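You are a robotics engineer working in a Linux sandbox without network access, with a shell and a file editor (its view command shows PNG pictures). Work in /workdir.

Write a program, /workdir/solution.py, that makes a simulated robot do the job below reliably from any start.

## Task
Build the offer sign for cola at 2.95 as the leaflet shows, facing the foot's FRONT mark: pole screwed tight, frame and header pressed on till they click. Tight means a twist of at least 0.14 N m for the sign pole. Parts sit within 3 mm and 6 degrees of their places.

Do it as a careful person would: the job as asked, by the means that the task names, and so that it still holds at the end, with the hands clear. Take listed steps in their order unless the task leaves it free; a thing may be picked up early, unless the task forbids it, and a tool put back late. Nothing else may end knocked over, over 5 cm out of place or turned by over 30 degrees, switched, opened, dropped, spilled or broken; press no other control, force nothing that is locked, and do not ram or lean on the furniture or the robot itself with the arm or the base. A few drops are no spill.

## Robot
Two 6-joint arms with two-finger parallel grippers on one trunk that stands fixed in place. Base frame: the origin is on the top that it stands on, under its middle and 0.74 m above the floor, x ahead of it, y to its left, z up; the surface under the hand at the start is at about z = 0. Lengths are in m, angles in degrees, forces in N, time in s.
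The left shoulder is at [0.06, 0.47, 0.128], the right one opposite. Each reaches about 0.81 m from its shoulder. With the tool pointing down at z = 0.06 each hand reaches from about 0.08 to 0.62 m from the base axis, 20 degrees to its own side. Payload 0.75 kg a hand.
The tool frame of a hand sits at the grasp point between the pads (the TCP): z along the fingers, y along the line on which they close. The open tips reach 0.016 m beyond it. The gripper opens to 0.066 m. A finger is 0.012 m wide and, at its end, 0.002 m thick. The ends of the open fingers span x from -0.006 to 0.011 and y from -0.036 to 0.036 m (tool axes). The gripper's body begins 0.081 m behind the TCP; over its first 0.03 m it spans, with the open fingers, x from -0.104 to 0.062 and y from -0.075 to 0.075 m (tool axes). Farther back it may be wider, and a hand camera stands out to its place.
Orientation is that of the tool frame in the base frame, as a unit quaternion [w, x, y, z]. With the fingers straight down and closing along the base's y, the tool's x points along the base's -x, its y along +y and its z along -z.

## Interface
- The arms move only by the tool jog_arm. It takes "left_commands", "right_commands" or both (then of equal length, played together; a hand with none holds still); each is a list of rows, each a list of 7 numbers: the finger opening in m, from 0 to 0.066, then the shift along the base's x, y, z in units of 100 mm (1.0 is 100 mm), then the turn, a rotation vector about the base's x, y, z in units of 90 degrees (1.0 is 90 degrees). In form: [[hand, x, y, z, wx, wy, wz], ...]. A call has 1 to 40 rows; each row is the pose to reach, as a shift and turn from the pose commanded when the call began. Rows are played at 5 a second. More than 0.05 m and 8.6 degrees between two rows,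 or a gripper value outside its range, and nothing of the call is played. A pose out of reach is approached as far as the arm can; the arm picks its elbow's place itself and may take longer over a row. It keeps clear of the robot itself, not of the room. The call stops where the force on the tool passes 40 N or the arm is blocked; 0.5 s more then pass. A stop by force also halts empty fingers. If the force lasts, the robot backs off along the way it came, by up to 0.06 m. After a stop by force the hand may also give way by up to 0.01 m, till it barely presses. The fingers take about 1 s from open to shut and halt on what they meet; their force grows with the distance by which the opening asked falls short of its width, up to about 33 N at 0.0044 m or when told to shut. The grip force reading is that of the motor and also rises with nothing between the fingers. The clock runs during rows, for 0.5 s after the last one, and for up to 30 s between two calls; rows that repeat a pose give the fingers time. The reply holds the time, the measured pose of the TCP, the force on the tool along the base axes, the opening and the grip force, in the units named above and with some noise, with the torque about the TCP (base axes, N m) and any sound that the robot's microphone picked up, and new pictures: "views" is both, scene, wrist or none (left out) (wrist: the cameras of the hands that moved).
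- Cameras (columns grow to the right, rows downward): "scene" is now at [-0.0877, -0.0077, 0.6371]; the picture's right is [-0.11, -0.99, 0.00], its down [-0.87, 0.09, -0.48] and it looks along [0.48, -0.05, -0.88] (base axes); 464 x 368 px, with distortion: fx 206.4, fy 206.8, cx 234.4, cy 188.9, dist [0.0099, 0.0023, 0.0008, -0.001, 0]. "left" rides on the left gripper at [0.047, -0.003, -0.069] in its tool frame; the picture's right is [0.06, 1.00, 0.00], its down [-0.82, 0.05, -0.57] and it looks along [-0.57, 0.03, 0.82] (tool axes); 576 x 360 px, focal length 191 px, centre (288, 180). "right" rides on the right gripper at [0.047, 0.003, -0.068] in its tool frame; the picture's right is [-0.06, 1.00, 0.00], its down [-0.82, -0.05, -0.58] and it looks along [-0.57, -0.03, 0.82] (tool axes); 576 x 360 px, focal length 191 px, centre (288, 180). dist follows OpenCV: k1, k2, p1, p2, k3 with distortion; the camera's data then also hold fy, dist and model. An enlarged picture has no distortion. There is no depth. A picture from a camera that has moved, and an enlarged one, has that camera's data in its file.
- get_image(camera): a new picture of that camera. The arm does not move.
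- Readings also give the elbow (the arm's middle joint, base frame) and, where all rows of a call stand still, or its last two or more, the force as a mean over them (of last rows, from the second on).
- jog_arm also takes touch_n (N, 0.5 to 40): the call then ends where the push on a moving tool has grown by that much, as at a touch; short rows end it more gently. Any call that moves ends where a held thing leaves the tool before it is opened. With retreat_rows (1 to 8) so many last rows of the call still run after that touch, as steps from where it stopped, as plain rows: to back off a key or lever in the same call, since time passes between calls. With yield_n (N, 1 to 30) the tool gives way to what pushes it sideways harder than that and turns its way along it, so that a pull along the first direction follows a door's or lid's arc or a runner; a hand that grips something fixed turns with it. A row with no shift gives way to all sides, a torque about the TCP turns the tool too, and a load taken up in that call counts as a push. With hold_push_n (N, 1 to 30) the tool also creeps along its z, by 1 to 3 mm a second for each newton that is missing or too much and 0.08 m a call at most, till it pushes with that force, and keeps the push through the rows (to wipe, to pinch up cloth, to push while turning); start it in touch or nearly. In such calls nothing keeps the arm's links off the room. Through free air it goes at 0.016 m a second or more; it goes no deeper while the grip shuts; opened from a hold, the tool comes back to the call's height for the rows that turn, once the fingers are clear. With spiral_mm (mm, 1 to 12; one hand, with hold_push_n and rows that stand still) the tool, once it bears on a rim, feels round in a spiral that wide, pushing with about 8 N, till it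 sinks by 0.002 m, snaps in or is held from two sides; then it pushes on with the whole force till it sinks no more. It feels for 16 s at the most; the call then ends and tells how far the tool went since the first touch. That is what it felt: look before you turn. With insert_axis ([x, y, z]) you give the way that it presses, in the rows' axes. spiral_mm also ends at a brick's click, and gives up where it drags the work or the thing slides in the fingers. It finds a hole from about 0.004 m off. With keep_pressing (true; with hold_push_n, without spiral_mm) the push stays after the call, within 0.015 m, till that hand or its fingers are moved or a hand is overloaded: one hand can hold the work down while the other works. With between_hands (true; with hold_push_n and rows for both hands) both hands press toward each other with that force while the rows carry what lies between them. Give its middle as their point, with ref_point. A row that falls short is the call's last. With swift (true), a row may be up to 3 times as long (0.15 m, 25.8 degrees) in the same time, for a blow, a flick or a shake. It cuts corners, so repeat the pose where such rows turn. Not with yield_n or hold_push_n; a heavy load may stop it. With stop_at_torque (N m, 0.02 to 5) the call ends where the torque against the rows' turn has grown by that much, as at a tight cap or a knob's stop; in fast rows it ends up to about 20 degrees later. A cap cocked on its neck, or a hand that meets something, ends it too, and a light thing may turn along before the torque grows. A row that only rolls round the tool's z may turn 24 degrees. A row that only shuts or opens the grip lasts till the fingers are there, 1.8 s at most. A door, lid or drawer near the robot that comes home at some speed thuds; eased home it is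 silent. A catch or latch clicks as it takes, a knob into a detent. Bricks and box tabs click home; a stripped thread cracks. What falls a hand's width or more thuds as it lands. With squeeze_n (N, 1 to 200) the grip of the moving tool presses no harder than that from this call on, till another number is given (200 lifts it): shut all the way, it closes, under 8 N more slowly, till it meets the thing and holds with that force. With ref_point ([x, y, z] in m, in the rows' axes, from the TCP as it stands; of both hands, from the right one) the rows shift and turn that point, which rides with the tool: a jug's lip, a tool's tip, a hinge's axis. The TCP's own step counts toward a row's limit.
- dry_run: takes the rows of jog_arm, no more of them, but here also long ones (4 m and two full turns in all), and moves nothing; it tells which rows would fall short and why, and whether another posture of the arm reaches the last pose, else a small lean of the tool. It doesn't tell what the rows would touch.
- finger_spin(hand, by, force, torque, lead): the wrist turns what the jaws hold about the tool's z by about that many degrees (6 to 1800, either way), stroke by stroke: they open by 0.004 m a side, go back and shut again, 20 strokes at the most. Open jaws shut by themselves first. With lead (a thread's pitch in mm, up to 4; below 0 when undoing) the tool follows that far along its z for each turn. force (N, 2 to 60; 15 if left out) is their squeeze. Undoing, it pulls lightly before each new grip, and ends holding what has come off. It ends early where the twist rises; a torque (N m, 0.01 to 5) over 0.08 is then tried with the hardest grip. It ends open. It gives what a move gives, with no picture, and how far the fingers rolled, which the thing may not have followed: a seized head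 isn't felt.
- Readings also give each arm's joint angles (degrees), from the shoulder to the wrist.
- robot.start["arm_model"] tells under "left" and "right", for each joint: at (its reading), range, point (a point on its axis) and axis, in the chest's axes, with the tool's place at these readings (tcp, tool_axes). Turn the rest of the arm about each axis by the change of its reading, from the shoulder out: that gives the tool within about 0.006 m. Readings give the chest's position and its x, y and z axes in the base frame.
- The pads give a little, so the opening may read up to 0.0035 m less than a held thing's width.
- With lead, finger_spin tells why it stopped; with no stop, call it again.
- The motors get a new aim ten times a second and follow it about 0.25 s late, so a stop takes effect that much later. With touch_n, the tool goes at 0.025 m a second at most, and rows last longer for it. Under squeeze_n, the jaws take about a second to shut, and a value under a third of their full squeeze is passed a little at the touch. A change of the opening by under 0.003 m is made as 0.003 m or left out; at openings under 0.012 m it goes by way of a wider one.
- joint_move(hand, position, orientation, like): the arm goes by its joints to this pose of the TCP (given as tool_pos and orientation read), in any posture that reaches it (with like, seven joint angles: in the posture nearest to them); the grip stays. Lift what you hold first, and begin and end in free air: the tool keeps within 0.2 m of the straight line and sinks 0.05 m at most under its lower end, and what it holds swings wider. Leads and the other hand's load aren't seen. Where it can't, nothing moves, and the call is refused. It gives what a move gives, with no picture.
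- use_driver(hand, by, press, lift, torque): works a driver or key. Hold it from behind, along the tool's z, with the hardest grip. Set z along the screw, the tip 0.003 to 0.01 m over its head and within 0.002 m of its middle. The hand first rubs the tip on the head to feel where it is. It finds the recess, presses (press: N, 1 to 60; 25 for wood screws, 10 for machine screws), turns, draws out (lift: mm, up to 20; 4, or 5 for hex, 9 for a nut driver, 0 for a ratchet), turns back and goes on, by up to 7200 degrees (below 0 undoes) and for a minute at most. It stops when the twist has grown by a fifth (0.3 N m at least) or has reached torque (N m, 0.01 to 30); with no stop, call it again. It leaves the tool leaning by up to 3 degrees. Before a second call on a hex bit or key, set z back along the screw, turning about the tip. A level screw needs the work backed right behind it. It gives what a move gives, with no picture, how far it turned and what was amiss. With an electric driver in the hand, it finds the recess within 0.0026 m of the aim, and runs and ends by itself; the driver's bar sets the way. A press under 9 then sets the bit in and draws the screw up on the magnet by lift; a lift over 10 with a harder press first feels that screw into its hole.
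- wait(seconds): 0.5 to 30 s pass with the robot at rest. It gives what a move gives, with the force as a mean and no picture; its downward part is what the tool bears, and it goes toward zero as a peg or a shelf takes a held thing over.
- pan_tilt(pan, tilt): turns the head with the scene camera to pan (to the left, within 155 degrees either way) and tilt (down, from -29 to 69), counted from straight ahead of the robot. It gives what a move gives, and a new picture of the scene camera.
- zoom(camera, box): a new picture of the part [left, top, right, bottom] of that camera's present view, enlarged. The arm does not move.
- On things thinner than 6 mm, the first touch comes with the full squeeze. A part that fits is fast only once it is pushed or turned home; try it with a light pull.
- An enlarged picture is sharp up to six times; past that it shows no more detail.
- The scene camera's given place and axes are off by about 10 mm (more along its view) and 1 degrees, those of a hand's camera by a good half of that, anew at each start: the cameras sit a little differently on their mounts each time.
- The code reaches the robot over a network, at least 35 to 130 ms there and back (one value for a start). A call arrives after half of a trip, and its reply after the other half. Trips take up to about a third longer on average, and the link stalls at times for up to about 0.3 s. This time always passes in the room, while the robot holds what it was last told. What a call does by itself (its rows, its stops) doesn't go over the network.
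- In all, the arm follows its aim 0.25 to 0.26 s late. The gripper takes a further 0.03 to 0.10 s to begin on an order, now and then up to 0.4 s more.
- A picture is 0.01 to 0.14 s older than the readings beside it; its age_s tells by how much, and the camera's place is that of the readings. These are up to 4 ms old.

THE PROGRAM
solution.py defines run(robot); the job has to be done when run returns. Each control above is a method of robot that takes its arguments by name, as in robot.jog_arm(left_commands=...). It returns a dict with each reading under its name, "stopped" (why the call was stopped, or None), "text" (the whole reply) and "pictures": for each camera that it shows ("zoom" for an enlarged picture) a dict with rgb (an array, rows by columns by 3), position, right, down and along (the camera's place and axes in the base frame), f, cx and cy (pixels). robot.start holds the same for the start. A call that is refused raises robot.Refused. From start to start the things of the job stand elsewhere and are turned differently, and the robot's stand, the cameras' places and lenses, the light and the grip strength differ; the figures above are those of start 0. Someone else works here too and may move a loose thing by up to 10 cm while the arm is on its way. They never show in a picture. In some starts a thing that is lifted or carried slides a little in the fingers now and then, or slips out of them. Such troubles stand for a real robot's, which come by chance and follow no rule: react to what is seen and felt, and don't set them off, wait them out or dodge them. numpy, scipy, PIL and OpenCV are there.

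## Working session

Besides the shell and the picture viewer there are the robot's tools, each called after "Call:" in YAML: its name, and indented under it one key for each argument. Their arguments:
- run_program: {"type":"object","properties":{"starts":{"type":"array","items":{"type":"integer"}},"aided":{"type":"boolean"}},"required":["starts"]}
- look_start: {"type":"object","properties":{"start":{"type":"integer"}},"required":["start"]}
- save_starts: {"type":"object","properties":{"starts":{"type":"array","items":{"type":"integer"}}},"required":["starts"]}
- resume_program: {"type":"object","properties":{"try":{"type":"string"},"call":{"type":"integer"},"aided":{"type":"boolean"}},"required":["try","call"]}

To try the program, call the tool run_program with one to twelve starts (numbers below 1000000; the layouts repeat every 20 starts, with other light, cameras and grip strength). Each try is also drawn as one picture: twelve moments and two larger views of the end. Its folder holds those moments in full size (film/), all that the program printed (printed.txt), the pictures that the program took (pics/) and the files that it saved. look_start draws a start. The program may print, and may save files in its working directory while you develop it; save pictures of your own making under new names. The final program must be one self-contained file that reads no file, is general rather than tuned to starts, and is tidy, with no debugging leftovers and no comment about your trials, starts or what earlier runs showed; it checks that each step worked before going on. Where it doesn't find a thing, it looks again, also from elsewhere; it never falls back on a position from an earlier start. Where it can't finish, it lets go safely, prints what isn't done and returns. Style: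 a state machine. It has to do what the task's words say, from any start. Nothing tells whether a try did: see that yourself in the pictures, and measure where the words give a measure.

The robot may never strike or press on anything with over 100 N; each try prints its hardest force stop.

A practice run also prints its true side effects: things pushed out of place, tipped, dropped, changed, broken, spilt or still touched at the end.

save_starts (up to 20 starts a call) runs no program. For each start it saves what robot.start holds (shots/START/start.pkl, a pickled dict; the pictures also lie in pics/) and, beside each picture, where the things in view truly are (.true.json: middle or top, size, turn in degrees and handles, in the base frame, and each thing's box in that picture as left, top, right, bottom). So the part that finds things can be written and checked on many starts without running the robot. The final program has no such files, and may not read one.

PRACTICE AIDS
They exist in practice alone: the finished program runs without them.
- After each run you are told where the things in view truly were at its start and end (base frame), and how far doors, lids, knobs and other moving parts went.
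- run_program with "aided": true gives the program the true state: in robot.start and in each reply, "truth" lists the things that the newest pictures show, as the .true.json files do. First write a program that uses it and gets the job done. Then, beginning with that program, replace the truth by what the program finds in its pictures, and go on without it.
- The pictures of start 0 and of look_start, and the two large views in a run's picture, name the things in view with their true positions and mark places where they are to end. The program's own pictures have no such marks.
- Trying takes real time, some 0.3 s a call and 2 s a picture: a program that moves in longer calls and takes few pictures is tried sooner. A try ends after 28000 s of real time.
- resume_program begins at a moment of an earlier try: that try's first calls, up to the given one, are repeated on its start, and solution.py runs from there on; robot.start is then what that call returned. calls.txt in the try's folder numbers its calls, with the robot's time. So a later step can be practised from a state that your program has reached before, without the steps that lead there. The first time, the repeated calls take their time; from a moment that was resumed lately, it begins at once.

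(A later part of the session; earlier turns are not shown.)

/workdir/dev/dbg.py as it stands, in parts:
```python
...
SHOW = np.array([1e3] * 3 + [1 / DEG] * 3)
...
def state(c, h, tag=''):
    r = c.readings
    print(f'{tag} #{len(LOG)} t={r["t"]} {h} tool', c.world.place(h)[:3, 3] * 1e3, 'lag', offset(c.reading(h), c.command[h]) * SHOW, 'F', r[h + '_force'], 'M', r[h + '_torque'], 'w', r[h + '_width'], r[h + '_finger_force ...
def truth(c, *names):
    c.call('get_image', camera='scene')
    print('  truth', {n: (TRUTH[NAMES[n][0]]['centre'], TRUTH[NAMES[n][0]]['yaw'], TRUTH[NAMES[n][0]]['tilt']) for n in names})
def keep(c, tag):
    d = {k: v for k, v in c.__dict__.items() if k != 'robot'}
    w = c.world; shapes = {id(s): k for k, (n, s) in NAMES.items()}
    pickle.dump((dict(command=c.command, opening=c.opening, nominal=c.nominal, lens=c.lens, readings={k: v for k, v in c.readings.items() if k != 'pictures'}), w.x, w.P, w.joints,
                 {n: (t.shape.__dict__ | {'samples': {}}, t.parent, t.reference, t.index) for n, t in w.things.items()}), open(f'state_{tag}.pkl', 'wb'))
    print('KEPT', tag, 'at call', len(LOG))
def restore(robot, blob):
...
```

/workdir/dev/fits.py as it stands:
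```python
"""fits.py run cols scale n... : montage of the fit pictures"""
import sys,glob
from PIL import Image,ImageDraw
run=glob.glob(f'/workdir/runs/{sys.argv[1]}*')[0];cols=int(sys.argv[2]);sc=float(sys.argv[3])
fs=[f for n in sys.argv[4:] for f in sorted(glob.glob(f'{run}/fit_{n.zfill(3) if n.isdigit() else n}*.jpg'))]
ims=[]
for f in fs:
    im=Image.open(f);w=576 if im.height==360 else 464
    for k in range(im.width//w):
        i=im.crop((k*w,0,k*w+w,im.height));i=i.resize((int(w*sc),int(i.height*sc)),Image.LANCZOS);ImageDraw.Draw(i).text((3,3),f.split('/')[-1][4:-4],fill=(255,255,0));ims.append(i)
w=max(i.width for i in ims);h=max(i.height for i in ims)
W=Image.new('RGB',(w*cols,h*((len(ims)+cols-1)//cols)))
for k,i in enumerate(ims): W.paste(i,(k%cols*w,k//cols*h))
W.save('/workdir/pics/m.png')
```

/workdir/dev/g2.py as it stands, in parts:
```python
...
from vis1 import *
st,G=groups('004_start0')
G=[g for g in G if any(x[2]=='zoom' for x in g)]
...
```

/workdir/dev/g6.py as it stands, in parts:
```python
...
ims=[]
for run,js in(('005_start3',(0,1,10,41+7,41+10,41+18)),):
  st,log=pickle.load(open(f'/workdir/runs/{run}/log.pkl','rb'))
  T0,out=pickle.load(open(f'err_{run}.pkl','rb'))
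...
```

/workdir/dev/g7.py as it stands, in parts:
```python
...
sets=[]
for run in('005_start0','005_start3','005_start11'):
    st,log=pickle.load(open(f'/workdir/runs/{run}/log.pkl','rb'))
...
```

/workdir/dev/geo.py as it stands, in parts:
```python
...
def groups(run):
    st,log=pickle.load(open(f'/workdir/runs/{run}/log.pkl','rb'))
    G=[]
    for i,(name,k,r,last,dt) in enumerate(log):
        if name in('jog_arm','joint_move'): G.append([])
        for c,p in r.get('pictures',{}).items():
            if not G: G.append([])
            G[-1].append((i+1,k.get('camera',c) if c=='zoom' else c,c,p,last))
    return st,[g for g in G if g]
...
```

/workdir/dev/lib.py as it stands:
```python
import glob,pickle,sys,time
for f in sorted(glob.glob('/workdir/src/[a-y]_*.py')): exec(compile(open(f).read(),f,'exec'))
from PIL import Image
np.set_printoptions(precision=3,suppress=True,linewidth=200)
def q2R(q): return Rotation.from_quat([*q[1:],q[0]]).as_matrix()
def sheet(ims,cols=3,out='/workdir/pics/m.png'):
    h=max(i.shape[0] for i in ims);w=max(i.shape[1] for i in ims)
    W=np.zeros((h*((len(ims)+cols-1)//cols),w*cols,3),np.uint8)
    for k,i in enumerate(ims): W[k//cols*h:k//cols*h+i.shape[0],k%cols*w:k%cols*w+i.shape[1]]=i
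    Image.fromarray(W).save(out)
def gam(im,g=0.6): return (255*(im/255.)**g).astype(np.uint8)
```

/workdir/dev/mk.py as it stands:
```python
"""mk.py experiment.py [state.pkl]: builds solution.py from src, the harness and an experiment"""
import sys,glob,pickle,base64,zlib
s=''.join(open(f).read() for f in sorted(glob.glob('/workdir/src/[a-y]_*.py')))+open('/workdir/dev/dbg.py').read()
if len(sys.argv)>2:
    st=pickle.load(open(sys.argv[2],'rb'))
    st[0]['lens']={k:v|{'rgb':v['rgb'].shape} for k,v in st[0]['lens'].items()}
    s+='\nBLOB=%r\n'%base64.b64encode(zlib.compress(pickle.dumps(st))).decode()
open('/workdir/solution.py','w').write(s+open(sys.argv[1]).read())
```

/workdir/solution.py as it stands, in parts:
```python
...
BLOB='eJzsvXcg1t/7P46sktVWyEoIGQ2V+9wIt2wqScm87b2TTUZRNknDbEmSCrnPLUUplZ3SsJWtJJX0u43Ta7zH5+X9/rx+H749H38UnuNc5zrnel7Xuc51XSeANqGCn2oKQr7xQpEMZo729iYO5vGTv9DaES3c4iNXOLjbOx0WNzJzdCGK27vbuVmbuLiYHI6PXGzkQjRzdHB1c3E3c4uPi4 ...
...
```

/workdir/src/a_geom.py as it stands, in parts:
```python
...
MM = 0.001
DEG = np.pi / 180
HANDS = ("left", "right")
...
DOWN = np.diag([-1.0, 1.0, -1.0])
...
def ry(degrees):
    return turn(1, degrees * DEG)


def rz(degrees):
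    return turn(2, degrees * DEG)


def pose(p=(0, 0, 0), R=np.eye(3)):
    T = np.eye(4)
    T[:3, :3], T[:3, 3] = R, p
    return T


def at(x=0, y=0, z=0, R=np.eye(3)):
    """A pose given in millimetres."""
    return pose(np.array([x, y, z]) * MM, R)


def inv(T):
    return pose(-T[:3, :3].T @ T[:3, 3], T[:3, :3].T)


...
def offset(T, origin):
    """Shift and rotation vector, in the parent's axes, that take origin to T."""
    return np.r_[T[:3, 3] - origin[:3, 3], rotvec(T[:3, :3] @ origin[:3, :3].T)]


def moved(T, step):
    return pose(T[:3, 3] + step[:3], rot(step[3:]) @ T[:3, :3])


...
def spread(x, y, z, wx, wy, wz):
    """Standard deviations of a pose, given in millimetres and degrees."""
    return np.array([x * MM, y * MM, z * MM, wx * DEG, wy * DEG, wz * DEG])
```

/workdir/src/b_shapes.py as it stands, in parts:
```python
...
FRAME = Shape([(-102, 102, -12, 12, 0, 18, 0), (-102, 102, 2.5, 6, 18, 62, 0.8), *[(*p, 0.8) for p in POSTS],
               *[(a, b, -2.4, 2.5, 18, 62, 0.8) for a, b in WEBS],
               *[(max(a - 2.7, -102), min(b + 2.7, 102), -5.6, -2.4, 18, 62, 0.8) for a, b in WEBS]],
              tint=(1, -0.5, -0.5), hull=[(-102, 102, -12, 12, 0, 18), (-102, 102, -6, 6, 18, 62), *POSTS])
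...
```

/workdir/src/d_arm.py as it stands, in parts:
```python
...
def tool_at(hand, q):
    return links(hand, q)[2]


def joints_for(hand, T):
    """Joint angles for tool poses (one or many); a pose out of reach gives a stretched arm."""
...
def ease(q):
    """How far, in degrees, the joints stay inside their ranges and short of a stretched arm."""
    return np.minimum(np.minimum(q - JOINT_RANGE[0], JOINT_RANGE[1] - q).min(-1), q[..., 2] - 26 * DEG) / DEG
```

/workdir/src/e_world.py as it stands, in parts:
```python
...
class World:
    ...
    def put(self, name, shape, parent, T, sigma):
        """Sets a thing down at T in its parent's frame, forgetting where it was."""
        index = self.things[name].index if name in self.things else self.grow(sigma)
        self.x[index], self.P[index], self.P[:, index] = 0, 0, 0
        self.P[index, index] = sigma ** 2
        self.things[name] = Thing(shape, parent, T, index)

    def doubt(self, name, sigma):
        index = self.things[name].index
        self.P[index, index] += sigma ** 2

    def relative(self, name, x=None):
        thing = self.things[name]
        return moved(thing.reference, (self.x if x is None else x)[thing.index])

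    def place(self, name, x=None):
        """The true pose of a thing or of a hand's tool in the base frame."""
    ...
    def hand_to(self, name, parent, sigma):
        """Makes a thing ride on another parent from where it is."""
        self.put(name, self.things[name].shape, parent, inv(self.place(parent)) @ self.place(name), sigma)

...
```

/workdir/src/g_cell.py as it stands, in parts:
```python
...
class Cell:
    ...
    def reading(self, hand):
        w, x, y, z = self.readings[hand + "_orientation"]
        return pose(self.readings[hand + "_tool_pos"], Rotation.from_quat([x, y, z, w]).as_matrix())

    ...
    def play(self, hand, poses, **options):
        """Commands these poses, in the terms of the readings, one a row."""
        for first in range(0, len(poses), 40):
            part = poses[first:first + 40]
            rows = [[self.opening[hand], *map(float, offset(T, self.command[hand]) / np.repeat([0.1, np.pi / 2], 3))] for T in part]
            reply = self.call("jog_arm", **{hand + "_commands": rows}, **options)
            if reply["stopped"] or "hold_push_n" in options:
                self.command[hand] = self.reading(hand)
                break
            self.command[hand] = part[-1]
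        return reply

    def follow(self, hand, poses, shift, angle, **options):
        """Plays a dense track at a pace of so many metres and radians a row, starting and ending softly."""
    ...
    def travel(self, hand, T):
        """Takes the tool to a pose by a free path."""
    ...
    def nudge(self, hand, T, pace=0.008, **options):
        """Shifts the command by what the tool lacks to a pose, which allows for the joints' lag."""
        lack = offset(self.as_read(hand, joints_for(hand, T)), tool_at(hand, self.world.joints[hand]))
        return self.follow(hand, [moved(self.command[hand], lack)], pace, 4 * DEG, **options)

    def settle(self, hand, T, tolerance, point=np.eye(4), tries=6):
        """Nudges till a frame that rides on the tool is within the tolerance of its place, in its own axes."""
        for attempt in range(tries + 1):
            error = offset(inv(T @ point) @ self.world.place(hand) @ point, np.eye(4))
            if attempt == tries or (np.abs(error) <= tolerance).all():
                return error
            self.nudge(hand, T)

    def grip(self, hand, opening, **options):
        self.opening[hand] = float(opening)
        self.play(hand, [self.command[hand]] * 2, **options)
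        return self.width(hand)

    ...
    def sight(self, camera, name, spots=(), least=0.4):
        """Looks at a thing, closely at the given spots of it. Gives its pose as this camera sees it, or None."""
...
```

View /workdir/pics/m.png

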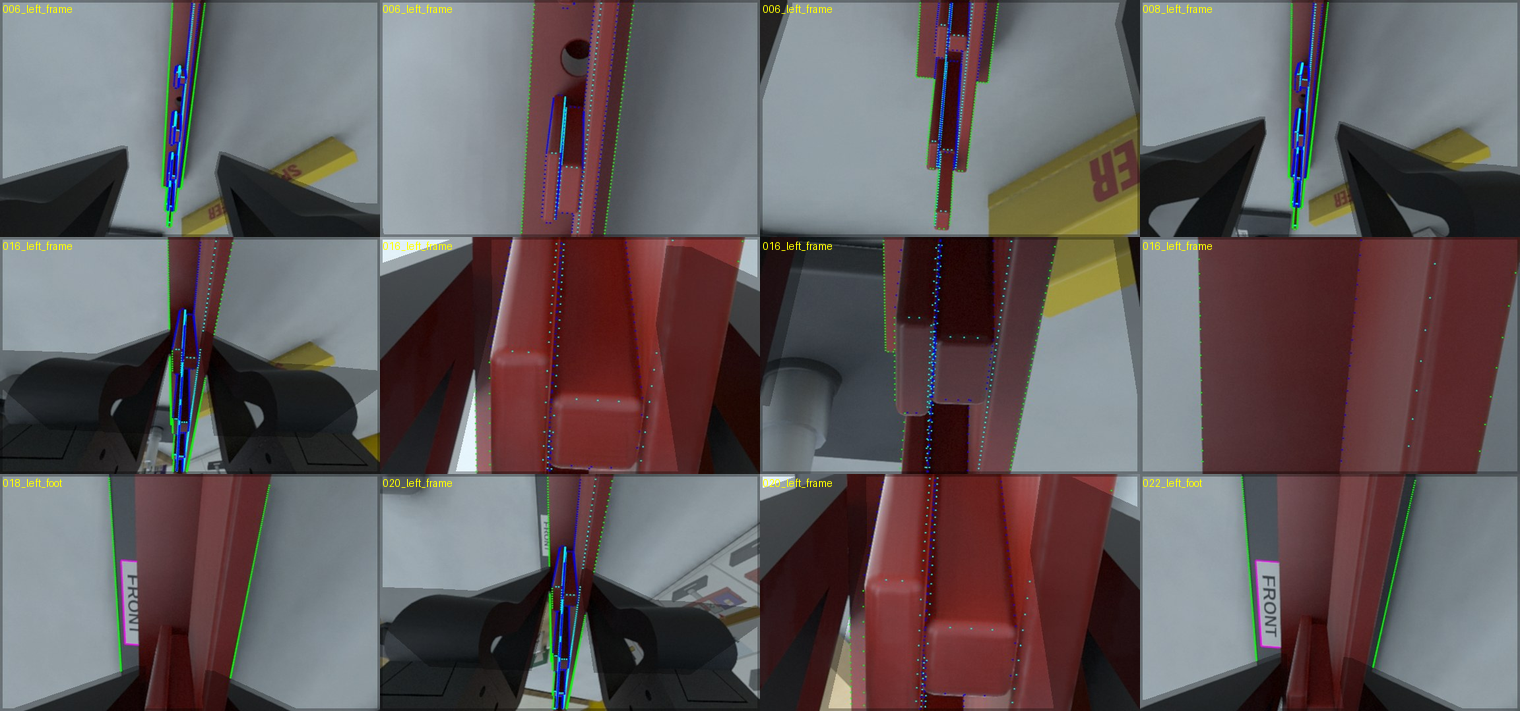

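```bash
cd /workdir; cat > dev/k1.py <<'E'
exec(open('/workdir/dev/lib.py').read())
def jac(h,q):
    T=tool_at(h,q); return np.array([offset(tool_at(h,q+1e-6*np.eye(6)[i]),T)/1e-6 for i in range(6)]).T
for run in ('005_start0','005_start3','005_start11','007_start11','007_start20','004_start0'):
    st,log=pickle.load(open(f'/workdir/runs/{run}/log.pkl','rb'))
    rd=lambda l,h:pose(l[h+'_tool_pos'],q2R(l[h+'_orientation']))
    for h in HANDS:
        C=rd(st,h); L=[];Tq=[];D=[];qp=joints_for(h,C)
        for name,k,r,last,dt in log:
            if name=='joint_move' and k['hand']==h or r.get('stopped'): break
            if name=='jog_arm' and h+'_commands' in k:
                C=moved(C,np.array(k[h+'_commands'][-1][1:])*np.repeat([.1,np.pi/2],3))
                q=joints_for(h,rd(last,h))
                if ease(q)<0: break
                L.append((joints_for(h,C)-q)/DEG); Tq.append(jac(h,q).T@np.r_[last[h+'_force'],last[h+'_torque']]); D.append((q-qp)/DEG); qp=q
        if len(L)<8: continue
        L,Tq,D=map(np.array,(L,Tq,D))
        fit=[np.polyfit(L[:,j],Tq[:,j],1) for j in range(6)]
        print(run,h,len(L),'k Nm/deg',np.array([f[0] for f in fit]).round(2),'bias',np.array([f[1] for f in fit]).round(2),'res',np.array([np.std(Tq[:,j]-np.polyval(fit[j],L[:,j])) for j in range(6)]).round(2))
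        print('      lag+',np.array([np.median(L[D[:,j]>1,j]) if (D[:,j]>1).any() else 0 for j in range(6)]).round(2),'lag-',np.array([np.median(L[D[:,j]<-1,j]) if (D[:,j]<-1).any() else 0 for j in range(6)]).round(2),'range',L.min(0).round(1),L.max(0).round(1))
E
python3 dev/k1.py; sed -n 1,400p runs/007_start20/printed.txt | cut -c1-260
```

```text
005_start0 left 24 k Nm/deg [-0.33  0.08 -0.75  0.02 -0.04  0.01] bias [ 0.02  0.47  0.21  0.04  0.26 -0.  ] res [0.25 0.41 1.23 0.14 0.97 0.02]
      lag+ [ 0.41  0.02 -0.12 -0.56 -0.53  0.48] lag- [ 0.2  -1.18 -0.54 -0.78  0.09  0.43] range [-0.3 -2.1 -1.6 -1.6 -2.1 -0.6] [0.7 0.6 1.1 0.8 0.8 1.5]
005_start0 right 45 k Nm/deg [-0.2  -0.17 -0.47 -0.   -0.01  0.01] bias [ 0.05 -0.09  0.1  -0.03  0.06 -0.01] res [0.33 0.46 1.07 0.15 0.71 0.02]
      lag+ [ 0.15 -0.6   0.83  0.03 -0.83  0.12] lag- [ 0.15 -1.15  0.63 -0.24 -1.51 -0.23] range [-0.6 -1.9 -1.6 -1.7 -2.3 -2. ] [0.6 0.5 1.5 2.  0.9 1.4]
005_start3 left 24 k Nm/deg [ 0.27  0.13 -0.57  0.04  0.23  0.01] bias [-0.3   0.58  0.38  0.03  0.35 -0.01] res [0.57 0.5  1.45 0.1  1.2  0.02]
      lag+ [ 0.31  0.14  0.21 -0.72 -0.59  0.44] lag- [ 0.39 -1.46 -0.64 -0.92 -0.15  0.68] range [-0.1 -2.8 -1.8 -2.3 -2.3 -0.7] [0.6 0.6 2.6 0.8 0.9 2.4]
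005_start3 right 45 k Nm/deg [-0.04 -0.26 -0.71 -0.04  0.06 -0.01] bias [ 0.02 -0.05 -0.18  0.    0.01 -0.  ] res [0.34 0.46 0.9  0.14 0.63 0.02]
      lag+ [ 0.15 -0.25  0.25  0.01 -0.31  0.1 ] lag- [ 0.11 -1.12 -0.41 -0.33 -0.5  -0.11] range [-0.5 -1.6 -1.3 -1.  -1.7 -0.8] [0.5 0.6 1.  1.  0.5 0.5]
005_start11 left 24 k Nm/deg [ 0.1  -0.01 -0.6   0.01  0.18 -0.  ] bias [-0.03  0.2   0.02  0.03  0.14  0.  ] res [0.32 0.33 1.03 0.09 0.85 0.03]
      lag+ [-0.05  0.82  0.43 -0.4  -0.1   0.16] lag- [ 0.02 -0.46 -0.86  0.46 -0.9   0.16] range [-0.5 -1.9 -1.6 -2.8 -3.6 -3.2] [0.8 1.1 2.3 3.2 0.6 2.9]
005_start11 right 45 k Nm/deg [ 0.36  0.28 -0.94 -0.01  0.37  0.02] bias [-0.06  0.21 -0.38  0.01  0.24  0.01] res [0.43 0.66 1.13 0.14 0.97 0.02]
      lag+ [0.03 0.39 0.18 0.55 0.08 0.26] lag- [-0.21 -0.84 -0.84 -0.42 -0.37 -0.06] range [-0.7 -1.5 -2.  -2.9 -2.  -2.8] [0.7 0.9 1.3 2.5 1.2 2.5]
007_start11 right 146 k Nm/deg [-0.52 -0.08 -0.47  0.02 -1.24 -0.01] bias [-0.09  0.08 -0.09 -0.01  0.6  -0.  ] res [0.24 0.62 1.04 0.1  0.65 0.02]
      lag+ [0.01 0.54 0.   0.   0.05 0.24] lag- [ 0.    0.   -0.8   0.    0.56  0.  ] range [-0.4 -1.3 -1.6 -0.  -0.2 -0.6] [ 0.1  0.8 -0.2  0.7  0.8  0.2]
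007_start20 right 146 k Nm/deg [-0.81  0.21 -0.66 -0.02 -0.41  0.04] bias [-0.22  0.11 -0.3   0.03  0.31  0.01] res [0.27 0.56 0.99 0.12 0.72 0.02]
      lag+ [-0.21  0.52  0.    0.    0.   -0.08] lag- [ 0.    0.   -1.86  0.    0.56  0.  ] range [-0.5 -1.5 -1.9 -0.  -0.6 -0.6] [-0.   0.5  0.2  1.   1.   0.2]
004_start0 left 14 k Nm/deg [-0.1  -0.05 -1.4  -0.02  0.75  0.02] bias [ 0.07  0.1  -0.26  0.02  0.37 -0.01] res [0.16 0.41 0.4  0.09 0.48 0.02]
      lag+ [ 0.76  0.55  0.31 -0.57 -0.08  0.72] lag- [-0.03 -0.81 -0.46 -0.97 -0.65  0.13] range [-0.5 -1.2 -1.3 -1.2 -1.9 -0.2] [0.8 0.8 0.9 0.7 0.5 1.3]
004_start0 right 8 k Nm/deg [-1.13 -0.25 -1.19 -0.04  0.84 -0.02] bias [ 0.54 -0.11  0.88 -0.15  1.41 -0.02] res [0.27 0.38 1.22 0.16 1.06 0.03]
      lag+ [ 0.39 -0.72  0.92 -0.13 -1.37  0.75] lag- [ 0.44 -1.32  0.1  -0.95 -1.28 -0.22] range [-0.1 -2.3 -0.2 -1.4 -1.5 -0.7] [ 0.8  0.7  1.5  0.3 -0.8  1.8]
goto left err [1.2 0.8 6. ] [-0.8021  0.5729  0.1146] None t 3.0 real 1.6
goto right err [-0.5  2.  -0.5] [ 0.2292 -0.3438  0.1146] None t 6.1 real 0.6
J 3 0.1 -0.00 0.00 0.00 -0.00 0.11 0.17 0.17 0.52 0.52 0.62 0.73 0.73 0.73 0.73 0.69 0.58 0.58 0.58 0.58 0.11 0.11 0.11 -0.04 -0.04 | others [-0.15  0.51 -0.85 -0.04  0.45  0.07]
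J 4 0.1 0.00 0.01 -0.03 -0.05 0.47 0.49 0.50 0.46 0.64 0.62 0.62 0.58 0.58 0.79 0.84 0.60 0.63 0.97 0.88 0.30 0.46 0.44 0.44 0.06 | others [-0.02  0.24 -0.63 -0.24  0.06  0.06]
J 5 0.2 0.00 0.13 0.12 0.57 0.69 1.01 0.99 1.47 1.48 1.69 1.69 1.81 1.36 1.36 1.00 1.01 0.76 0.66 0.22 0.22 -0.02 -0.13 -0.60 -0.60 | others [-0.01 -0.04  0.31 -0.15 -0.2  -0.6 ]
J 0 0.08 -0.01 0.08 0.14 0.25 0.30 0.43 0.47 0.46 0.50 0.60 0.61 0.61 0.61 0.61 0.57 0.56 0.42 0.42 0.34 0.27 0.03 0.06 -0.07 -0.07 | others [-0.07  0.13 -0.43  0.    0.3  -0.19]
J 2 0.15 0.43 0.48 1.14 1.02 1.26 1.33 1.87 2.21 2.13 2.06 2.08 2.13 1.97 1.32 1.31 1.15 0.99 0.85 0.69 0.62 0.49 0.61 0.27 -0.31 | others [-0.21  0.   -0.31  0.03 -0.06 -0.2 ]
J 1 0.15 0.02 -0.04 0.06 0.16 -0.00 0.19 0.87 0.82 0.86 0.76 0.98 0.92 1.10 1.06 1.13 1.13 1.09 1.07 1.03 1.02 0.96 0.74 0.56 0.53 | others [-0.09  0.53  0.11  0.08 -0.23  0.04]
```

```bash
cd /workdir; cat > dev/p6.py <<'E'
def run(robot):
    c=restore(robot,BLOB); w=c.world; h='left'
    F=w.place('foot'); G=w.relative('frame')
    def rel(tag): state(c,h,tag); print('    frame in foot',offset(inv(F)@w.place('frame'),np.eye(4))*SHOW)
    for z in (103,99,95,91):
        c.nudge(h,F@at(z=z)@inv(G)); rel('step')
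    truth(c,'frame','foot')
    c.play(h,[c.command[h]]*3,hold_push_n=8,spiral_mm=4); rel('spiral'); truth(c,'frame','foot')
    for i in range(10):
        c.follow(h,[pose([0,0,-0.003])@c.command[h]],0.002,1); rel('down')
        if c.readings[h+'_force'][2]>30: break
    truth(c,'frame','foot')
    c.follow(h,[pose([0,0,0.025])@c.command[h]],0.004,1); rel('up'); keep(c,'f')
E
python3 dev/mk.py dev/p6.py runs/014_start13/state_e.pkl
```

```text
(no output)
```

Call:
resume_program:
  try: "014_start13"
  call: 158
  aided: true

```text
start 13: the program ran to its end; ended at 251 s after 15 calls; force stops 0; side effects: offer frame is still touched; picture: runs/015_start13/film.png
truly, at the start (base frame, m): sign foot middle [0.263, 0.002, 0.016], turned -63.0 degrees; cola tile middle [0.353, -0.239, 0.043], turned -122.0 degrees; number two tile middle [0.258, -0.288, 0.043], turned -122.0 degrees; number nine tile middle [0.223, -0.24, 0.043], turned -122.0 degrees; number five tile middle [0.313, -0.2, 0.043], turned -122.0 degrees; sign pole middle [0.139, 0.091, 0.037], turned -94.0 degrees; price frame middle [0.207, 0.282, 0.042], turned -67.0 degrees; sign header middle [0.34, 0.227, 0.019], turned -114.0 degrees; number three tile middle [0.255, -0.19, 0.043], turned -122.0 degrees; number seven tile middle [0.285, -0.244, 0.043], turned -122.0 degrees; tea tile middle [0.311, -0.307, 0.043], turned -122.0 degrees; tile holder middle [0.285, -0.244, 0.011], turned -122.0 degrees; leaflet middle [0.574, -0.053, 0.133], turned -101.0 degrees
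truly, at the end (base frame, m): sign foot middle [0.259, 0.002, 0.016], turned -70.0 degrees; cola tile middle [0.353, -0.239, 0.043], turned -122.0 degrees; number two tile middle [0.258, -0.288, 0.043], turned -122.0 degrees; number nine tile middle [0.223, -0.24, 0.043], turned -122.0 degrees; number five tile middle [0.313, -0.2, 0.043], turned -122.0 degrees; sign pole middle [0.259, 0.002, 0.055], turned -133.0 degrees; price frame middle [0.259, 0.002, 0.123], turned -71.0 degrees; sign header middle [0.34, 0.227, 0.019], turned -114.0 degrees; tea tile middle [0.311, -0.307, 0.043], turned -122.0 degrees; number seven tile middle [0.285, -0.244, 0.043], turned -122.0 degrees; number three tile middle [0.255, -0.19, 0.043], turned -122.0 degrees; tile holder middle [0.285, -0.244, 0.011], turned -122.0 degrees; leaflet middle [0.574, -0.053, 0.133], turned -101.0 degrees
0.4   -0.01]
step #3 t=222.8 left tool [260.12   0.65 116.35] lag [ 1.6  -2.29 14.19 -1.57  0.68 -0.11] F [-0.8, 1.6, -0.2] M [-0.02, -0.06, -0.03] w 0.0237 30.0
    frame in foot [ 0.52  0.12 96.56  0.26 -0.08 -0.14]
step #4 t=223.8 left tool [260.39  -0.15 111.94] lag [ 2.07 -3.5  15.32 -1.62  0.31 -0.28] F [0.5, -0.5, 1.1] M [0.07, -0.01, -0.03] w 0.0237 30.3
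    frame in foot [ 1.39  0.13 92.16  0.33 -0.17 -0.17]
  truth {'frame': ([0.261, 0.0, 0.135], -70.0, 0), 'foot': ([0.261, -0.001, 0.016], -70.0, 0)}
  #6 jog_arm t=241.7 stopped=None | the left tool went since the first touch: [-0.0011, 0.0022, -0.0003]
spiral #6 t=241.7 left tool [258.35   1.67 100.71] lag [0. 0. 0. 0. 0. 0.] F [-9.2, 11.6, 9.8] M [-0.08, -0.27, 0.03] w 0.0237 30.2
    frame in foot [-0.91 -1.33 80.93 -0.01 -0.51 -1.56]
  truth {'frame': ([0.26, 0.001, 0.124], -71.0, 0), 'foot': ([0.259, 0.002, 0.016], -70.0, 0)}
down #8 t=243.0 left tool [258.34   1.68 100.59] lag [ 0.    0.    2.9  -0.1   0.06 -0.09] F [-8.3, 11.0, 14.9] M [0.23, -0.17, 0.05] w 0.0237 29.6
    frame in foot [-0.89 -1.37 80.82 -0.1  -0.58 -1.66]
down #9 t=244.2 left tool [258.34   1.68 100.59] lag [ 0.    0.    5.9  -0.1   0.06 -0.25] F [-8.8, 10.4, 20.5] M [0.38, -0.05, -0.02] w 0.0237 30.2
    frame in foot [-0.89 -1.38 80.82 -0.1  -0.57 -1.82]
down #10 t=245.4 left tool [258.24   1.67 100.6 ] lag [-0.1   0.    8.9  -0.16 -0.04 -0.25] F [-8.5, 10.2, 22.2] M [0.52, 0.07, -0.01] w 0.0237 29.9
    frame in foot [-0.88 -1.45 80.83 -0.03 -0.67 -1.83]
down #11 t=246.7 left tool [258.22   1.66 100.48] lag [-0.1   0.   11.8  -0.64 -0.13 -0.24] F [-9.3, 11.4, 26.0] M [0.52, 0.15, -0.03] w 0.0237 29.8
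    frame in foot [-0.71 -1.5  80.73 -0.11 -1.15 -1.84]
  #12 jog_arm t=247.9 stopped=None | heard: snap
down #12 t=247.9 left tool [257.92   1.77  99.27] lag [-0.4   0.1  13.6  -0.57 -0.04 -0.25] F [-9.6, 14.2, 28.4] M [0.44, 0.07, -0.03] w 0.0237 30.2
    frame in foot [-0.95 -1.77 79.52 -0.18 -1.05 -1.85]
down #13 t=249.1 left tool [258.     1.46  98.76] lag [-0.3  -0.2  16.1  -0.96 -0.19 -0.24] F [-9.5, 14.3, 31.2] M [0.48, 0.15, -0.02] w 0.0237 29.6
    frame in foot [-0.48 -1.8  79.02 -0.16 -1.47 -1.86]
  truth {'frame': ([0.259, 0.001, 0.123], -71.0, 0), 'foot': ([0.259, 0.002, 0.016], -70.0, 0)}
up #15 t=251.4 left tool [258.24   1.4   98.79] lag [-0.1  -0.3  -8.9   0.34  0.31 -0.42] F [-5.7, 7.1, -0.2] M [-0.28, -0.24, -0.06] w 0.0237 30.3
    frame in foot [-0.85 -1.6  79.01 -0.19 -0.07 -1.97]
KEPT f at call 15
```

```bash
cd /workdir; cut -c1-200 runs/015_start13/printed.txt | head -14
```

```text
step #1 t=220.5 left tool [260.03   0.75 126.48] lag [ 1.12 -1.81  8.42 -1.3   1.28  0.04] F [-0.7, 1.7, -1.3] M [-0.11, -0.03, 0.01] w 0.0237 30.2
    frame in foot [  0.56  -0.12 106.7   -0.29  -0.48   0.1 ]
step #2 t=221.5 left tool [260.24   1.03 123.04] lag [ 1.42 -1.85 12.66 -1.59  0.95  0.03] F [-2.1, 3.8, -2.4] M [-0.09, -0.05, 0.0] w 0.0237 29.8
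    frame in foot [  0.33   0.35 103.27   0.21  -0.4   -0.01]
step #3 t=222.8 left tool [260.12   0.65 116.35] lag [ 1.6  -2.29 14.19 -1.57  0.68 -0.11] F [-0.8, 1.6, -0.2] M [-0.02, -0.06, -0.03] w 0.0237 30.0
    frame in foot [ 0.52  0.12 96.56  0.26 -0.08 -0.14]
step #4 t=223.8 left tool [260.39  -0.15 111.94] lag [ 2.07 -3.5  15.32 -1.62  0.31 -0.28] F [0.5, -0.5, 1.1] M [0.07, -0.01, -0.03] w 0.0237 30.3
    frame in foot [ 1.39  0.13 92.16  0.33 -0.17 -0.17]
  truth {'frame': ([0.261, 0.0, 0.135], -70.0, 0), 'foot': ([0.261, -0.001, 0.016], -70.0, 0)}
  #6 jog_arm t=241.7 stopped=None | the left tool went since the first touch: [-0.0011, 0.0022, -0.0003]
spiral #6 t=241.7 left tool [258.35   1.67 100.71] lag [0. 0. 0. 0. 0. 0.] F [-9.2, 11.6, 9.8] M [-0.08, -0.27, 0.03] w 0.0237 30.2
    frame in foot [-0.91 -1.33 80.93 -0.01 -0.51 -1.56]
  truth {'frame': ([0.26, 0.001, 0.124], -71.0, 0), 'foot': ([0.259, 0.002, 0.016], -70.0, 0)}
down #8 t=243.0 left tool [258.34   1.68 100.59] lag [ 0.    0.    2.9  -0.1   0.06 -0.09] F [-8.3, 11.0, 14.9] M [0.23, -0.17, 0.05] w 0.0237 29.6
```

```bash
cd /workdir; cat > dev/k2.py <<'E'
exec(open('/workdir/dev/lib.py').read())
import re
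def jac(h,q):
    T=tool_at(h,q); return np.array([offset(tool_at(h,q+1e-6*np.eye(6)[i]),T)/1e-6 for i in range(6)]).T
for run,lo,hi,stf in(('014',31,38,'f'),('015',8,11,'f')):
    st=pickle.load(open(f'/workdir/runs/{run}_start13/state_{stf}.pkl','rb'));q=st[3]['left'];J=jac('left',q)
    A=[]
    for l in open(f'/workdir/runs/{run}_start13/printed.txt'):
        if l.startswith('down') and lo<=int(re.search(r'#(\d+)',l)[1])<=hi:
            v=[np.array(x.replace(',',' ').split(),float) for x in re.findall(r'\[([^\]]*)\]',l)]
            A.append(np.r_[np.linalg.solve(J,v[1]*spread(1,1,1,1,1,1))/DEG,J.T@np.r_[v[2],v[3]]])
    A=np.array(A);print(q/DEG);print(A.round(2)); print([round(np.polyfit(A[:,j],A[:,6+j],1)[0]*57.3) for j in range(6)])
E
python3 dev/k2.py
cat > dev/p7.py <<'E'
def top(x,y,z,yaw=0,tilt=0): return at(x,y,z,rz(yaw)@DOWN@ry(tilt))
def run(robot):
    c=restore(robot,BLOB); w=c.world; h='left'
    c.grip(h,0.045); w.put('frame',FRAME,'foot',at(z=80),spread(.3,.3,.5,.3,.3,2)); w.doubt('foot',spread(3,3,0,0,0,2))
    c.nudge(h,pose([0,0,.09])@w.place(h),pace=.02); c.sight(h,'frame'); c.sight(h,'foot'); print('frame on foot',offset(w.relative('frame'),np.eye(4))*SHOW)
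    c.travel(h,at(300,400,220,DOWN)); truth(c,'frame','foot')
    h='right'; name='two'; slot=at(-5.1,0,18)
    g=max([top(0,0,68,y) for y in(0,180)],key=lambda g:min(ease(joints_for(h,w.place(name)@g)),ease(joints_for(h,w.place('frame')@slot@at(z=50)@g))+30))
    c.grip(h,0.022); c.travel(h,w.place(name)@at(z=60)@g); c.sight(h,'holder'); T=c.sight(h,name,least=.2)
    c.nudge(h,T@at(z=25)@g); T=c.sight(h,name,least=.2)
    print(c.settle(h,T@g,spread(2,.7,2,.7,1,1),at(z=16),tries=3)*SHOW); state(c,h,'pre')
    c.grip(h,0); state(c,h,'shut'); w.hand_to(name,h,spread(1,1,1,1,1,1))
    c.nudge(h,T@at(z=75)@g); c.sight(h,name,[(16,0,66),(16,0,0)],least=.2); print('in hand',offset(inv(w.relative(name)),g)*SHOW)
    c.travel(h,w.place('frame')@slot@at(z=75)@inv(w.relative(name)))
    F=c.sight(h,'frame',[(0,0,62)]); c.sight(h,name,least=.2); print('in hand',offset(inv(w.relative(name)),g)*SHOW)
    G=w.relative(name)
    def rel(tag): state(c,h,tag); print('    tile in slot',offset(inv(F@slot)@w.place(name),np.eye(4))*SHOW)
    c.nudge(h,F@slot@at(z=58)@inv(G)); F=c.sight(h,'frame',[(0,0,62),(-20,0,62),(11,0,62)]); rel('hover'); keep(c,'g')
    for z in (54,50,47,44,40,34,28):
        c.nudge(h,F@slot@at(z=z)@inv(G)); rel('step')
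        if c.readings[h+'_force'][2]>10: break
    truth(c,name,'frame'); c.sight(h,name,least=.2); print('in hand',offset(inv(w.relative(name)),g)*SHOW)
E
python3 dev/mk.py dev/p7.py runs/015_start13/state_f.pkl
```

```text
[-66.158  30.156  68.516  -2.414  77.829   1.285]
[[  0.44  -0.21  -1.67  -1.42   1.41   0.79   0.12  -2.57  -1.87  -0.    -0.22   0.02]
 [  0.4   -0.51  -1.93  -1.29   1.78   0.7    0.01  -4.87  -3.05  -0.06  -0.04   0.01]
 [  0.44  -1.05  -1.77  -1.4    1.69   0.76   0.02  -6.25  -3.93  -0.06  -0.11  -0.04]
 [  0.41  -1.48  -1.82  -1.31   1.8    0.71  -0.16  -6.74  -2.97  -0.11   0.97  -0.01]
 [  0.43  -1.88  -1.89  -1.37   1.96   0.72  -0.58  -9.44  -4.66  -0.31   0.86  -0.04]
 [  0.43  -2.14  -2.21  -1.41   2.39   0.71  -0.83 -10.64  -4.29  -0.44   1.8   -0.03]
 [  0.41  -2.72  -2.    -1.35   2.25   0.69  -0.06 -12.19  -4.92  -0.11   2.06   0.01]
 [  0.42  -2.89  -2.43  -1.39   2.69   0.85  -0.24 -14.08  -5.    -0.23   2.97   0.02]]
[-165, 225, 180, 46, 153, 10]
[-66.239  32.172  67.111  -2.539  79.965   2.33 ]
[[  0.04  -0.15  -0.29  -0.1    0.39   0.13  -1.68  -7.09  -0.98  -0.5    2.79  -0.05]
 [  0.04  -0.26  -0.7   -0.09   0.9    0.26  -2.1   -9.77  -2.55  -0.72   2.89   0.01]
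 [  0.    -0.45  -0.95  -0.02   1.25   0.2   -1.99 -10.47  -2.96  -0.75   3.    -0.01]
 [  0.05  -0.93  -0.69  -0.14   0.99   0.26  -2.15 -12.33  -3.71  -0.9    3.31   0.01]]
[-50, 329, 190, 43, 20, 25]
```

Call:
resume_program:
  try: "015_start13"
  call: 173
  aided: true

```text
start 13: the program ran to its end; ended at 289 s after 36 calls; force stops 0; side effects: offer two is still touched; picture: runs/016_start13/film.png
truly, at the start (base frame, m): sign foot middle [0.263, 0.002, 0.016], turned -63.0 degrees; cola tile middle [0.353, -0.239, 0.043], turned -122.0 degrees; number two tile middle [0.258, -0.288, 0.043], turned -122.0 degrees; number nine tile middle [0.223, -0.24, 0.043], turned -122.0 degrees; number five tile middle [0.313, -0.2, 0.043], turned -122.0 degrees; sign pole middle [0.139, 0.091, 0.037], turned -94.0 degrees; price frame middle [0.207, 0.282, 0.042], turned -67.0 degrees; sign header middle [0.34, 0.227, 0.019], turned -114.0 degrees; number three tile middle [0.255, -0.19, 0.043], turned -122.0 degrees; number seven tile middle [0.285, -0.244, 0.043], turned -122.0 degrees; tea tile middle [0.311, -0.307, 0.043], turned -122.0 degrees; tile holder middle [0.285, -0.244, 0.011], turned -122.0 degrees; leaflet middle [0.574, -0.053, 0.133], turned -101.0 degrees
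truly, at the end (base frame, m): sign foot middle [0.259, 0.002, 0.016], turned -70.0 degrees; cola tile middle [0.351, -0.242, 0.043], turned -122.0 degrees; number two tile middle [0.258, 0.006, 0.16], turned -71.0 degrees; number nine tile middle [0.221, -0.242, 0.043], turned -122.0 degrees; number five tile middle [0.311, -0.202, 0.043], turned -122.0 degrees; sign pole middle [0.259, 0.002, 0.055], turned -133.0 degrees; price frame middle [0.259, 0.001, 0.123], turned -71.0 degrees; sign header middle [0.34, 0.227, 0.019], turned -114.0 degrees; number three tile middle [0.253, -0.192, 0.043], turned -122.0 degrees; number seven tile middle [0.284, -0.246, 0.043], turned -122.0 degrees; tile holder middle [0.284, -0.246, 0.011], turned -122.0 degrees; leaflet middle [0.574, -0.053, 0.133], turned -101.0 degrees; tea tile middle [0.309, -0.309, 0.043], turned -122.0 degrees
30.2
  #18 right sees two: q 0.54 off [-0.08  0.31 -0.22 -0.05  0.04 -0.26] chi 0.2 sd [0.17 0.16 0.97 0.27 0.31 0.2 ]
in hand [ 0.38 -0.15 -2.    0.19  0.23  0.21]
  #21 right sees frame: q 0.83 off [ 0.67 -1.54  0.15  0.04  0.29  0.67] chi 2.4 sd [0.16 0.44 0.59 0.41 0.18 0.08]
  #22 right sees two: q 0.55 off [-0.04 -0.05 -0.02  0.02  0.04  0.05] chi 0.4 sd [0.06 0.23 0.94 0.36 0.1  0.2 ]
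in hand [ 0.36 -0.17 -1.98  0.21  0.22  0.16]
  #27 right sees frame: q 0.67 off [-0.02 -0.86  1.32 -0.07  0.45  0.14] chi 2.6 sd [0.13 0.37 0.41 0.35 0.15 0.06]
hover #27 t=280.6 right tool [256.91   6.81 215.33] lag [  1.43   2.66 -13.52  -1.87   2.19  -0.46] F [4.2, 9.5, 3.2] M [-0.07, 0.09, -0.01] w 0.0029 30.1
    tile in slot [-0.56 -1.69 51.15 -0.43 -0.36 -0.11]
KEPT g at call 27
step #28 t=282.4 right tool [256.91   7.02 218.77] lag [  1.14   3.01 -13.37  -1.88   1.98  -0.08] F [4.7, 9.7, 3.4] M [-0.1, 0.08, 0.02] w 0.0029 30.5
    tile in slot [-0.98 -0.95 54.6   0.19 -0.18  0.18]
step #29 t=283.4 right tool [256.83   6.66 214.79] lag [ -0.39   3.42 -12.75  -2.14   1.75   0.37] F [3.9, 10.1, 3.9] M [-0.08, 0.06, 0.02] w 0.0029 29.9
    tile in slot [-0.47 -1.15 50.61  0.15 -0.34  0.43]
step #30 t=284.4 right tool [258.94   5.12 211.7 ] lag [  0.22   2.25 -12.21  -1.95   1.92   0.35] F [2.8, 7.6, 2.1] M [-0.12, -0.04, -0.03] w 0.0029 30.3
    tile in slot [ 1.05  0.13 47.54 -0.07  0.21 -0.04]
step #31 t=285.4 right tool [259.05   5.95 208.01] lag [  0.96   1.91 -12.37  -1.77   2.09  -0.11] F [4.5, 10.0, 2.3] M [-0.08, 0.06, -0.01] w 0.0029 30.6
    tile in slot [ 0.31  0.53 43.85 -0.07  0.21 -0.45]
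step #32 t=286.4 right tool [257.87   6.28 205.02] lag [  0.55   1.91 -11.51  -1.61   2.23  -0.24] F [4.0, 8.5, 3.2] M [-0.13, 0.08, -0.01] w 0.0029 29.5
    tile in slot [-0.36 -0.47 40.85 -0.07  0.21 -0.13]
step #33 t=287.5 right tool [257.     6.83 196.94] lag [ -0.69   2.45 -12.75  -1.91   2.15   0.18] F [2.0, 9.0, 3.8] M [-0.05, 0.12, 0.03] w 0.0029 30.5
    tile in slot [-0.55 -0.99 32.76 -0.01 -0.3   0.43]
step #34 t=288.7 right tool [257.01   6.68 192.25] lag [ -1.86   2.85 -12.67  -2.16   1.93   0.47] F [2.2, 10.3, 3.0] M [0.0, 0.02, -0.03] w 0.0029 29.5
    tile in slot [-0.35 -0.81 28.07  0.15 -0.33  0.27]
  truth {'two': ([0.258, 0.006, 0.16], -71.0, 1), 'frame': ([0.259, 0.001, 0.123], -71.0, 0)}
  #36 right sees two: q 0.53 off [-0.1  -0.05  0.    0.03  0.06  0.05] chi 1.0 sd [0.07 0.25 0.91 0.32 0.1  0.18]
in hand [ 0.31 -0.15 -1.99  0.2   0.19  0.13]
```

```bash
cd /workdir; cut -c1-200 runs/016_start13/printed.txt | head -22; python3 dev/fits.py 016 4 0.66 '0[0-3]'
```

```text
  #3 left sees frame: q 0.61 off [-1.85  3.39  0.08  0.52  0.02 -1.69] chi 2.7 sd [0.16 0.5  0.59 0.31 0.17 0.07]
  #4 left sees foot: q 0.92 off [-0.19  0.4  -1.17 -0.05  0.08  0.88] chi 1.5 sd [0.06 0.07 0.2  0.25 0.29 0.06]
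frame on foot [-0.02 -0.   80.06  0.05  0.15 -1.61]
  truth {'frame': ([0.259, 0.002, 0.123], -71.0, 0), 'foot': ([0.259, 0.002, 0.016], -70.0, 0)}
  #9 right sees holder: q 0.67 off [-0.33  0.06 -0.9  -0.05  0.07  0.02] chi 0.6 sd [0.11 0.09 0.2  0.25 0.3  0.08]
  #10 right sees two: q 0.44 off [-0.12 -0.46 -1.04  0.08 -0.01 -0.03] chi 0.8 sd [0.42 0.45 0.87 0.33 0.3  0.2 ]
  #12 right sees two: q 0.48 off [ 0.2  -0.33 -0.92 -0.   -0.04 -0.1 ] chi 0.8 sd [0.45 0.41 0.73 0.31 0.3  0.21]
[ 0.11  0.35  0.06  0.24  0.14 -0.02]
pre #13 t=266.8 right tool [ 257.85 -288.23   77.19] lag [-0.28 -1.51  5.72  0.54  0.84 -0.12] F [0.4, 0.4, 1.4] M [-0.06, 0.1, -0.02] w 0.0219 0.1
shut #14 t=268.2 right tool [ 257.76 -288.11   75.77] lag [-0.38 -1.41  4.32  0.85  0.73 -0.12] F [-0.5, 0.3, 6.9] M [-0.13, 0.13, 0.02] w 0.0029 30.2
  #18 right sees two: q 0.54 off [-0.08  0.31 -0.22 -0.05  0.04 -0.26] chi 0.2 sd [0.17 0.16 0.97 0.27 0.31 0.2 ]
in hand [ 0.38 -0.15 -2.    0.19  0.23  0.21]
  #21 right sees frame: q 0.83 off [ 0.67 -1.54  0.15  0.04  0.29  0.67] chi 2.4 sd [0.16 0.44 0.59 0.41 0.18 0.08]
  #22 right sees two: q 0.55 off [-0.04 -0.05 -0.02  0.02  0.04  0.05] chi 0.4 sd [0.06 0.23 0.94 0.36 0.1  0.2 ]
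in hand [ 0.36 -0.17 -1.98  0.21  0.22  0.16]
  #27 right sees frame: q 0.67 off [-0.02 -0.86  1.32 -0.07  0.45  0.14] chi 2.6 sd [0.13 0.37 0.41 0.35 0.15 0.06]
hover #27 t=280.6 right tool [256.91   6.81 215.33] lag [  1.43   2.66 -13.52  -1.87   2.19  -0.46] F [4.2, 9.5, 3.2] M [-0.07, 0.09, -0.01] w 0.0029 30.1
    tile in slot [-0.56 -1.69 51.15 -0.43 -0.36 -0.11]
KEPT g at call 27
step #28 t=282.4 right tool [256.91   7.02 218.77] lag [  1.14   3.01 -13.37  -1.88   1.98  -0.08] F [4.7, 9.7, 3.4] M [-0.1, 0.08, 0.02] w 0.0029 30.5
    tile in slot [-0.98 -0.95 54.6   0.19 -0.18  0.18]
step #29 t=283.4 right tool [256.83   6.66 214.79] lag [ -0.39   3.42 -12.75  -2.14   1.75   0.37] F [3.9, 10.1, 3.9] M [-0.08, 0.06, 0.02] w 0.0029 29.9
```

View /workdir/pics/m.png

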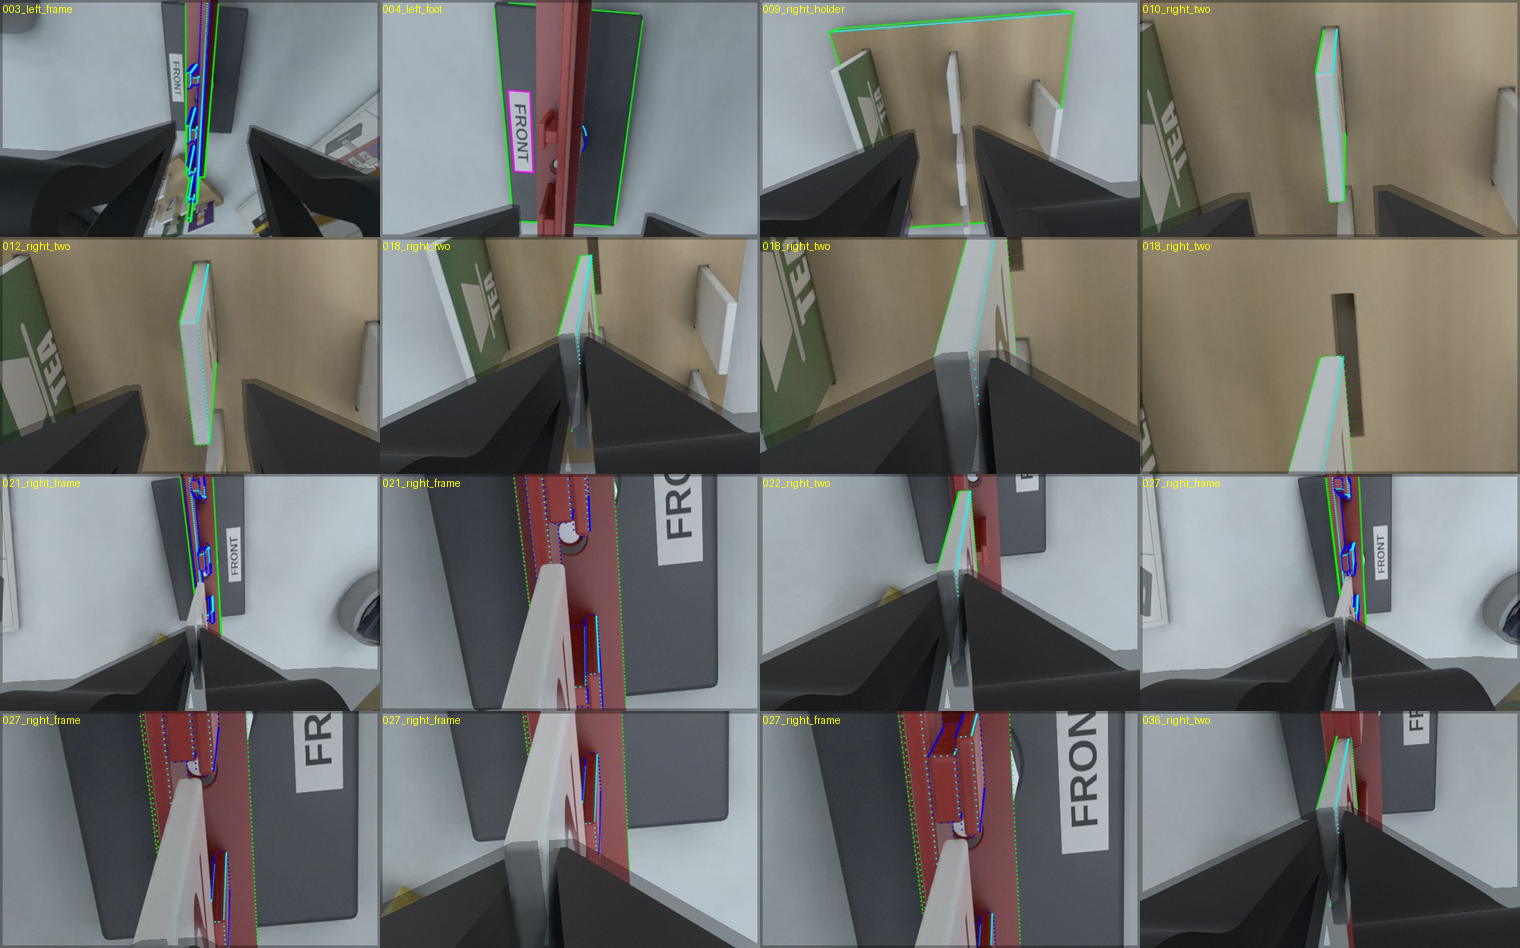

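```bash
cd /workdir; cat > dev/p8.py <<'E'
def run(robot):
    c=restore(robot,BLOB); w=c.world; h='right'; name='two'; slot=at(-5.1,0,18)
    c.inspect=lambda *a:None
    for dx,dy in ((0,1),(0,-1),(0,1.8),(0,-1.8),(1.3,0),(-1.3,0),(2,0),(-2,0),(0,2.6),(0,-2.6),(0,0)):
        w.doubt(name,spread(.5,.3,1,1,1,.5)); w.doubt('foot',spread(.5,.5,0,0,0,.3)); w.doubt('frame',spread(0,0,0,0,0,1))
        c.sight(h,name,least=.2); G=w.relative(name)
        F=c.sight(h,'frame',[(0,0,62)])
        def rel(): return (offset(inv(F@slot)@w.place(name),np.eye(4))*SHOW).round(1)
        print('== try',dx,dy,'in hand',(offset(G,inv(at(0,0,68,G[:3,:3].T.round())))*SHOW).round(1),'frame',(offset(F,np.eye(4))*SHOW).round(1))
        for z in (51,48.5,46.5,45,42,39,36,33):
            c.nudge(h,F@slot@at(dx,dy,z)@inv(G)); 
            if z<47: print('   ',z,rel(),c.readings[h+'_force'])
            if z<40 and (rel()[2]<38 or rel()[2]-z>8): break
        for k in range(3):
            if rel()[2]<53: c.nudge(h,pose([0,0,(57-rel()[2])*MM])@w.place(h))
E
python3 dev/mk.py dev/p8.py runs/016_start13/state_g.pkl
```

```text
(no output)
```

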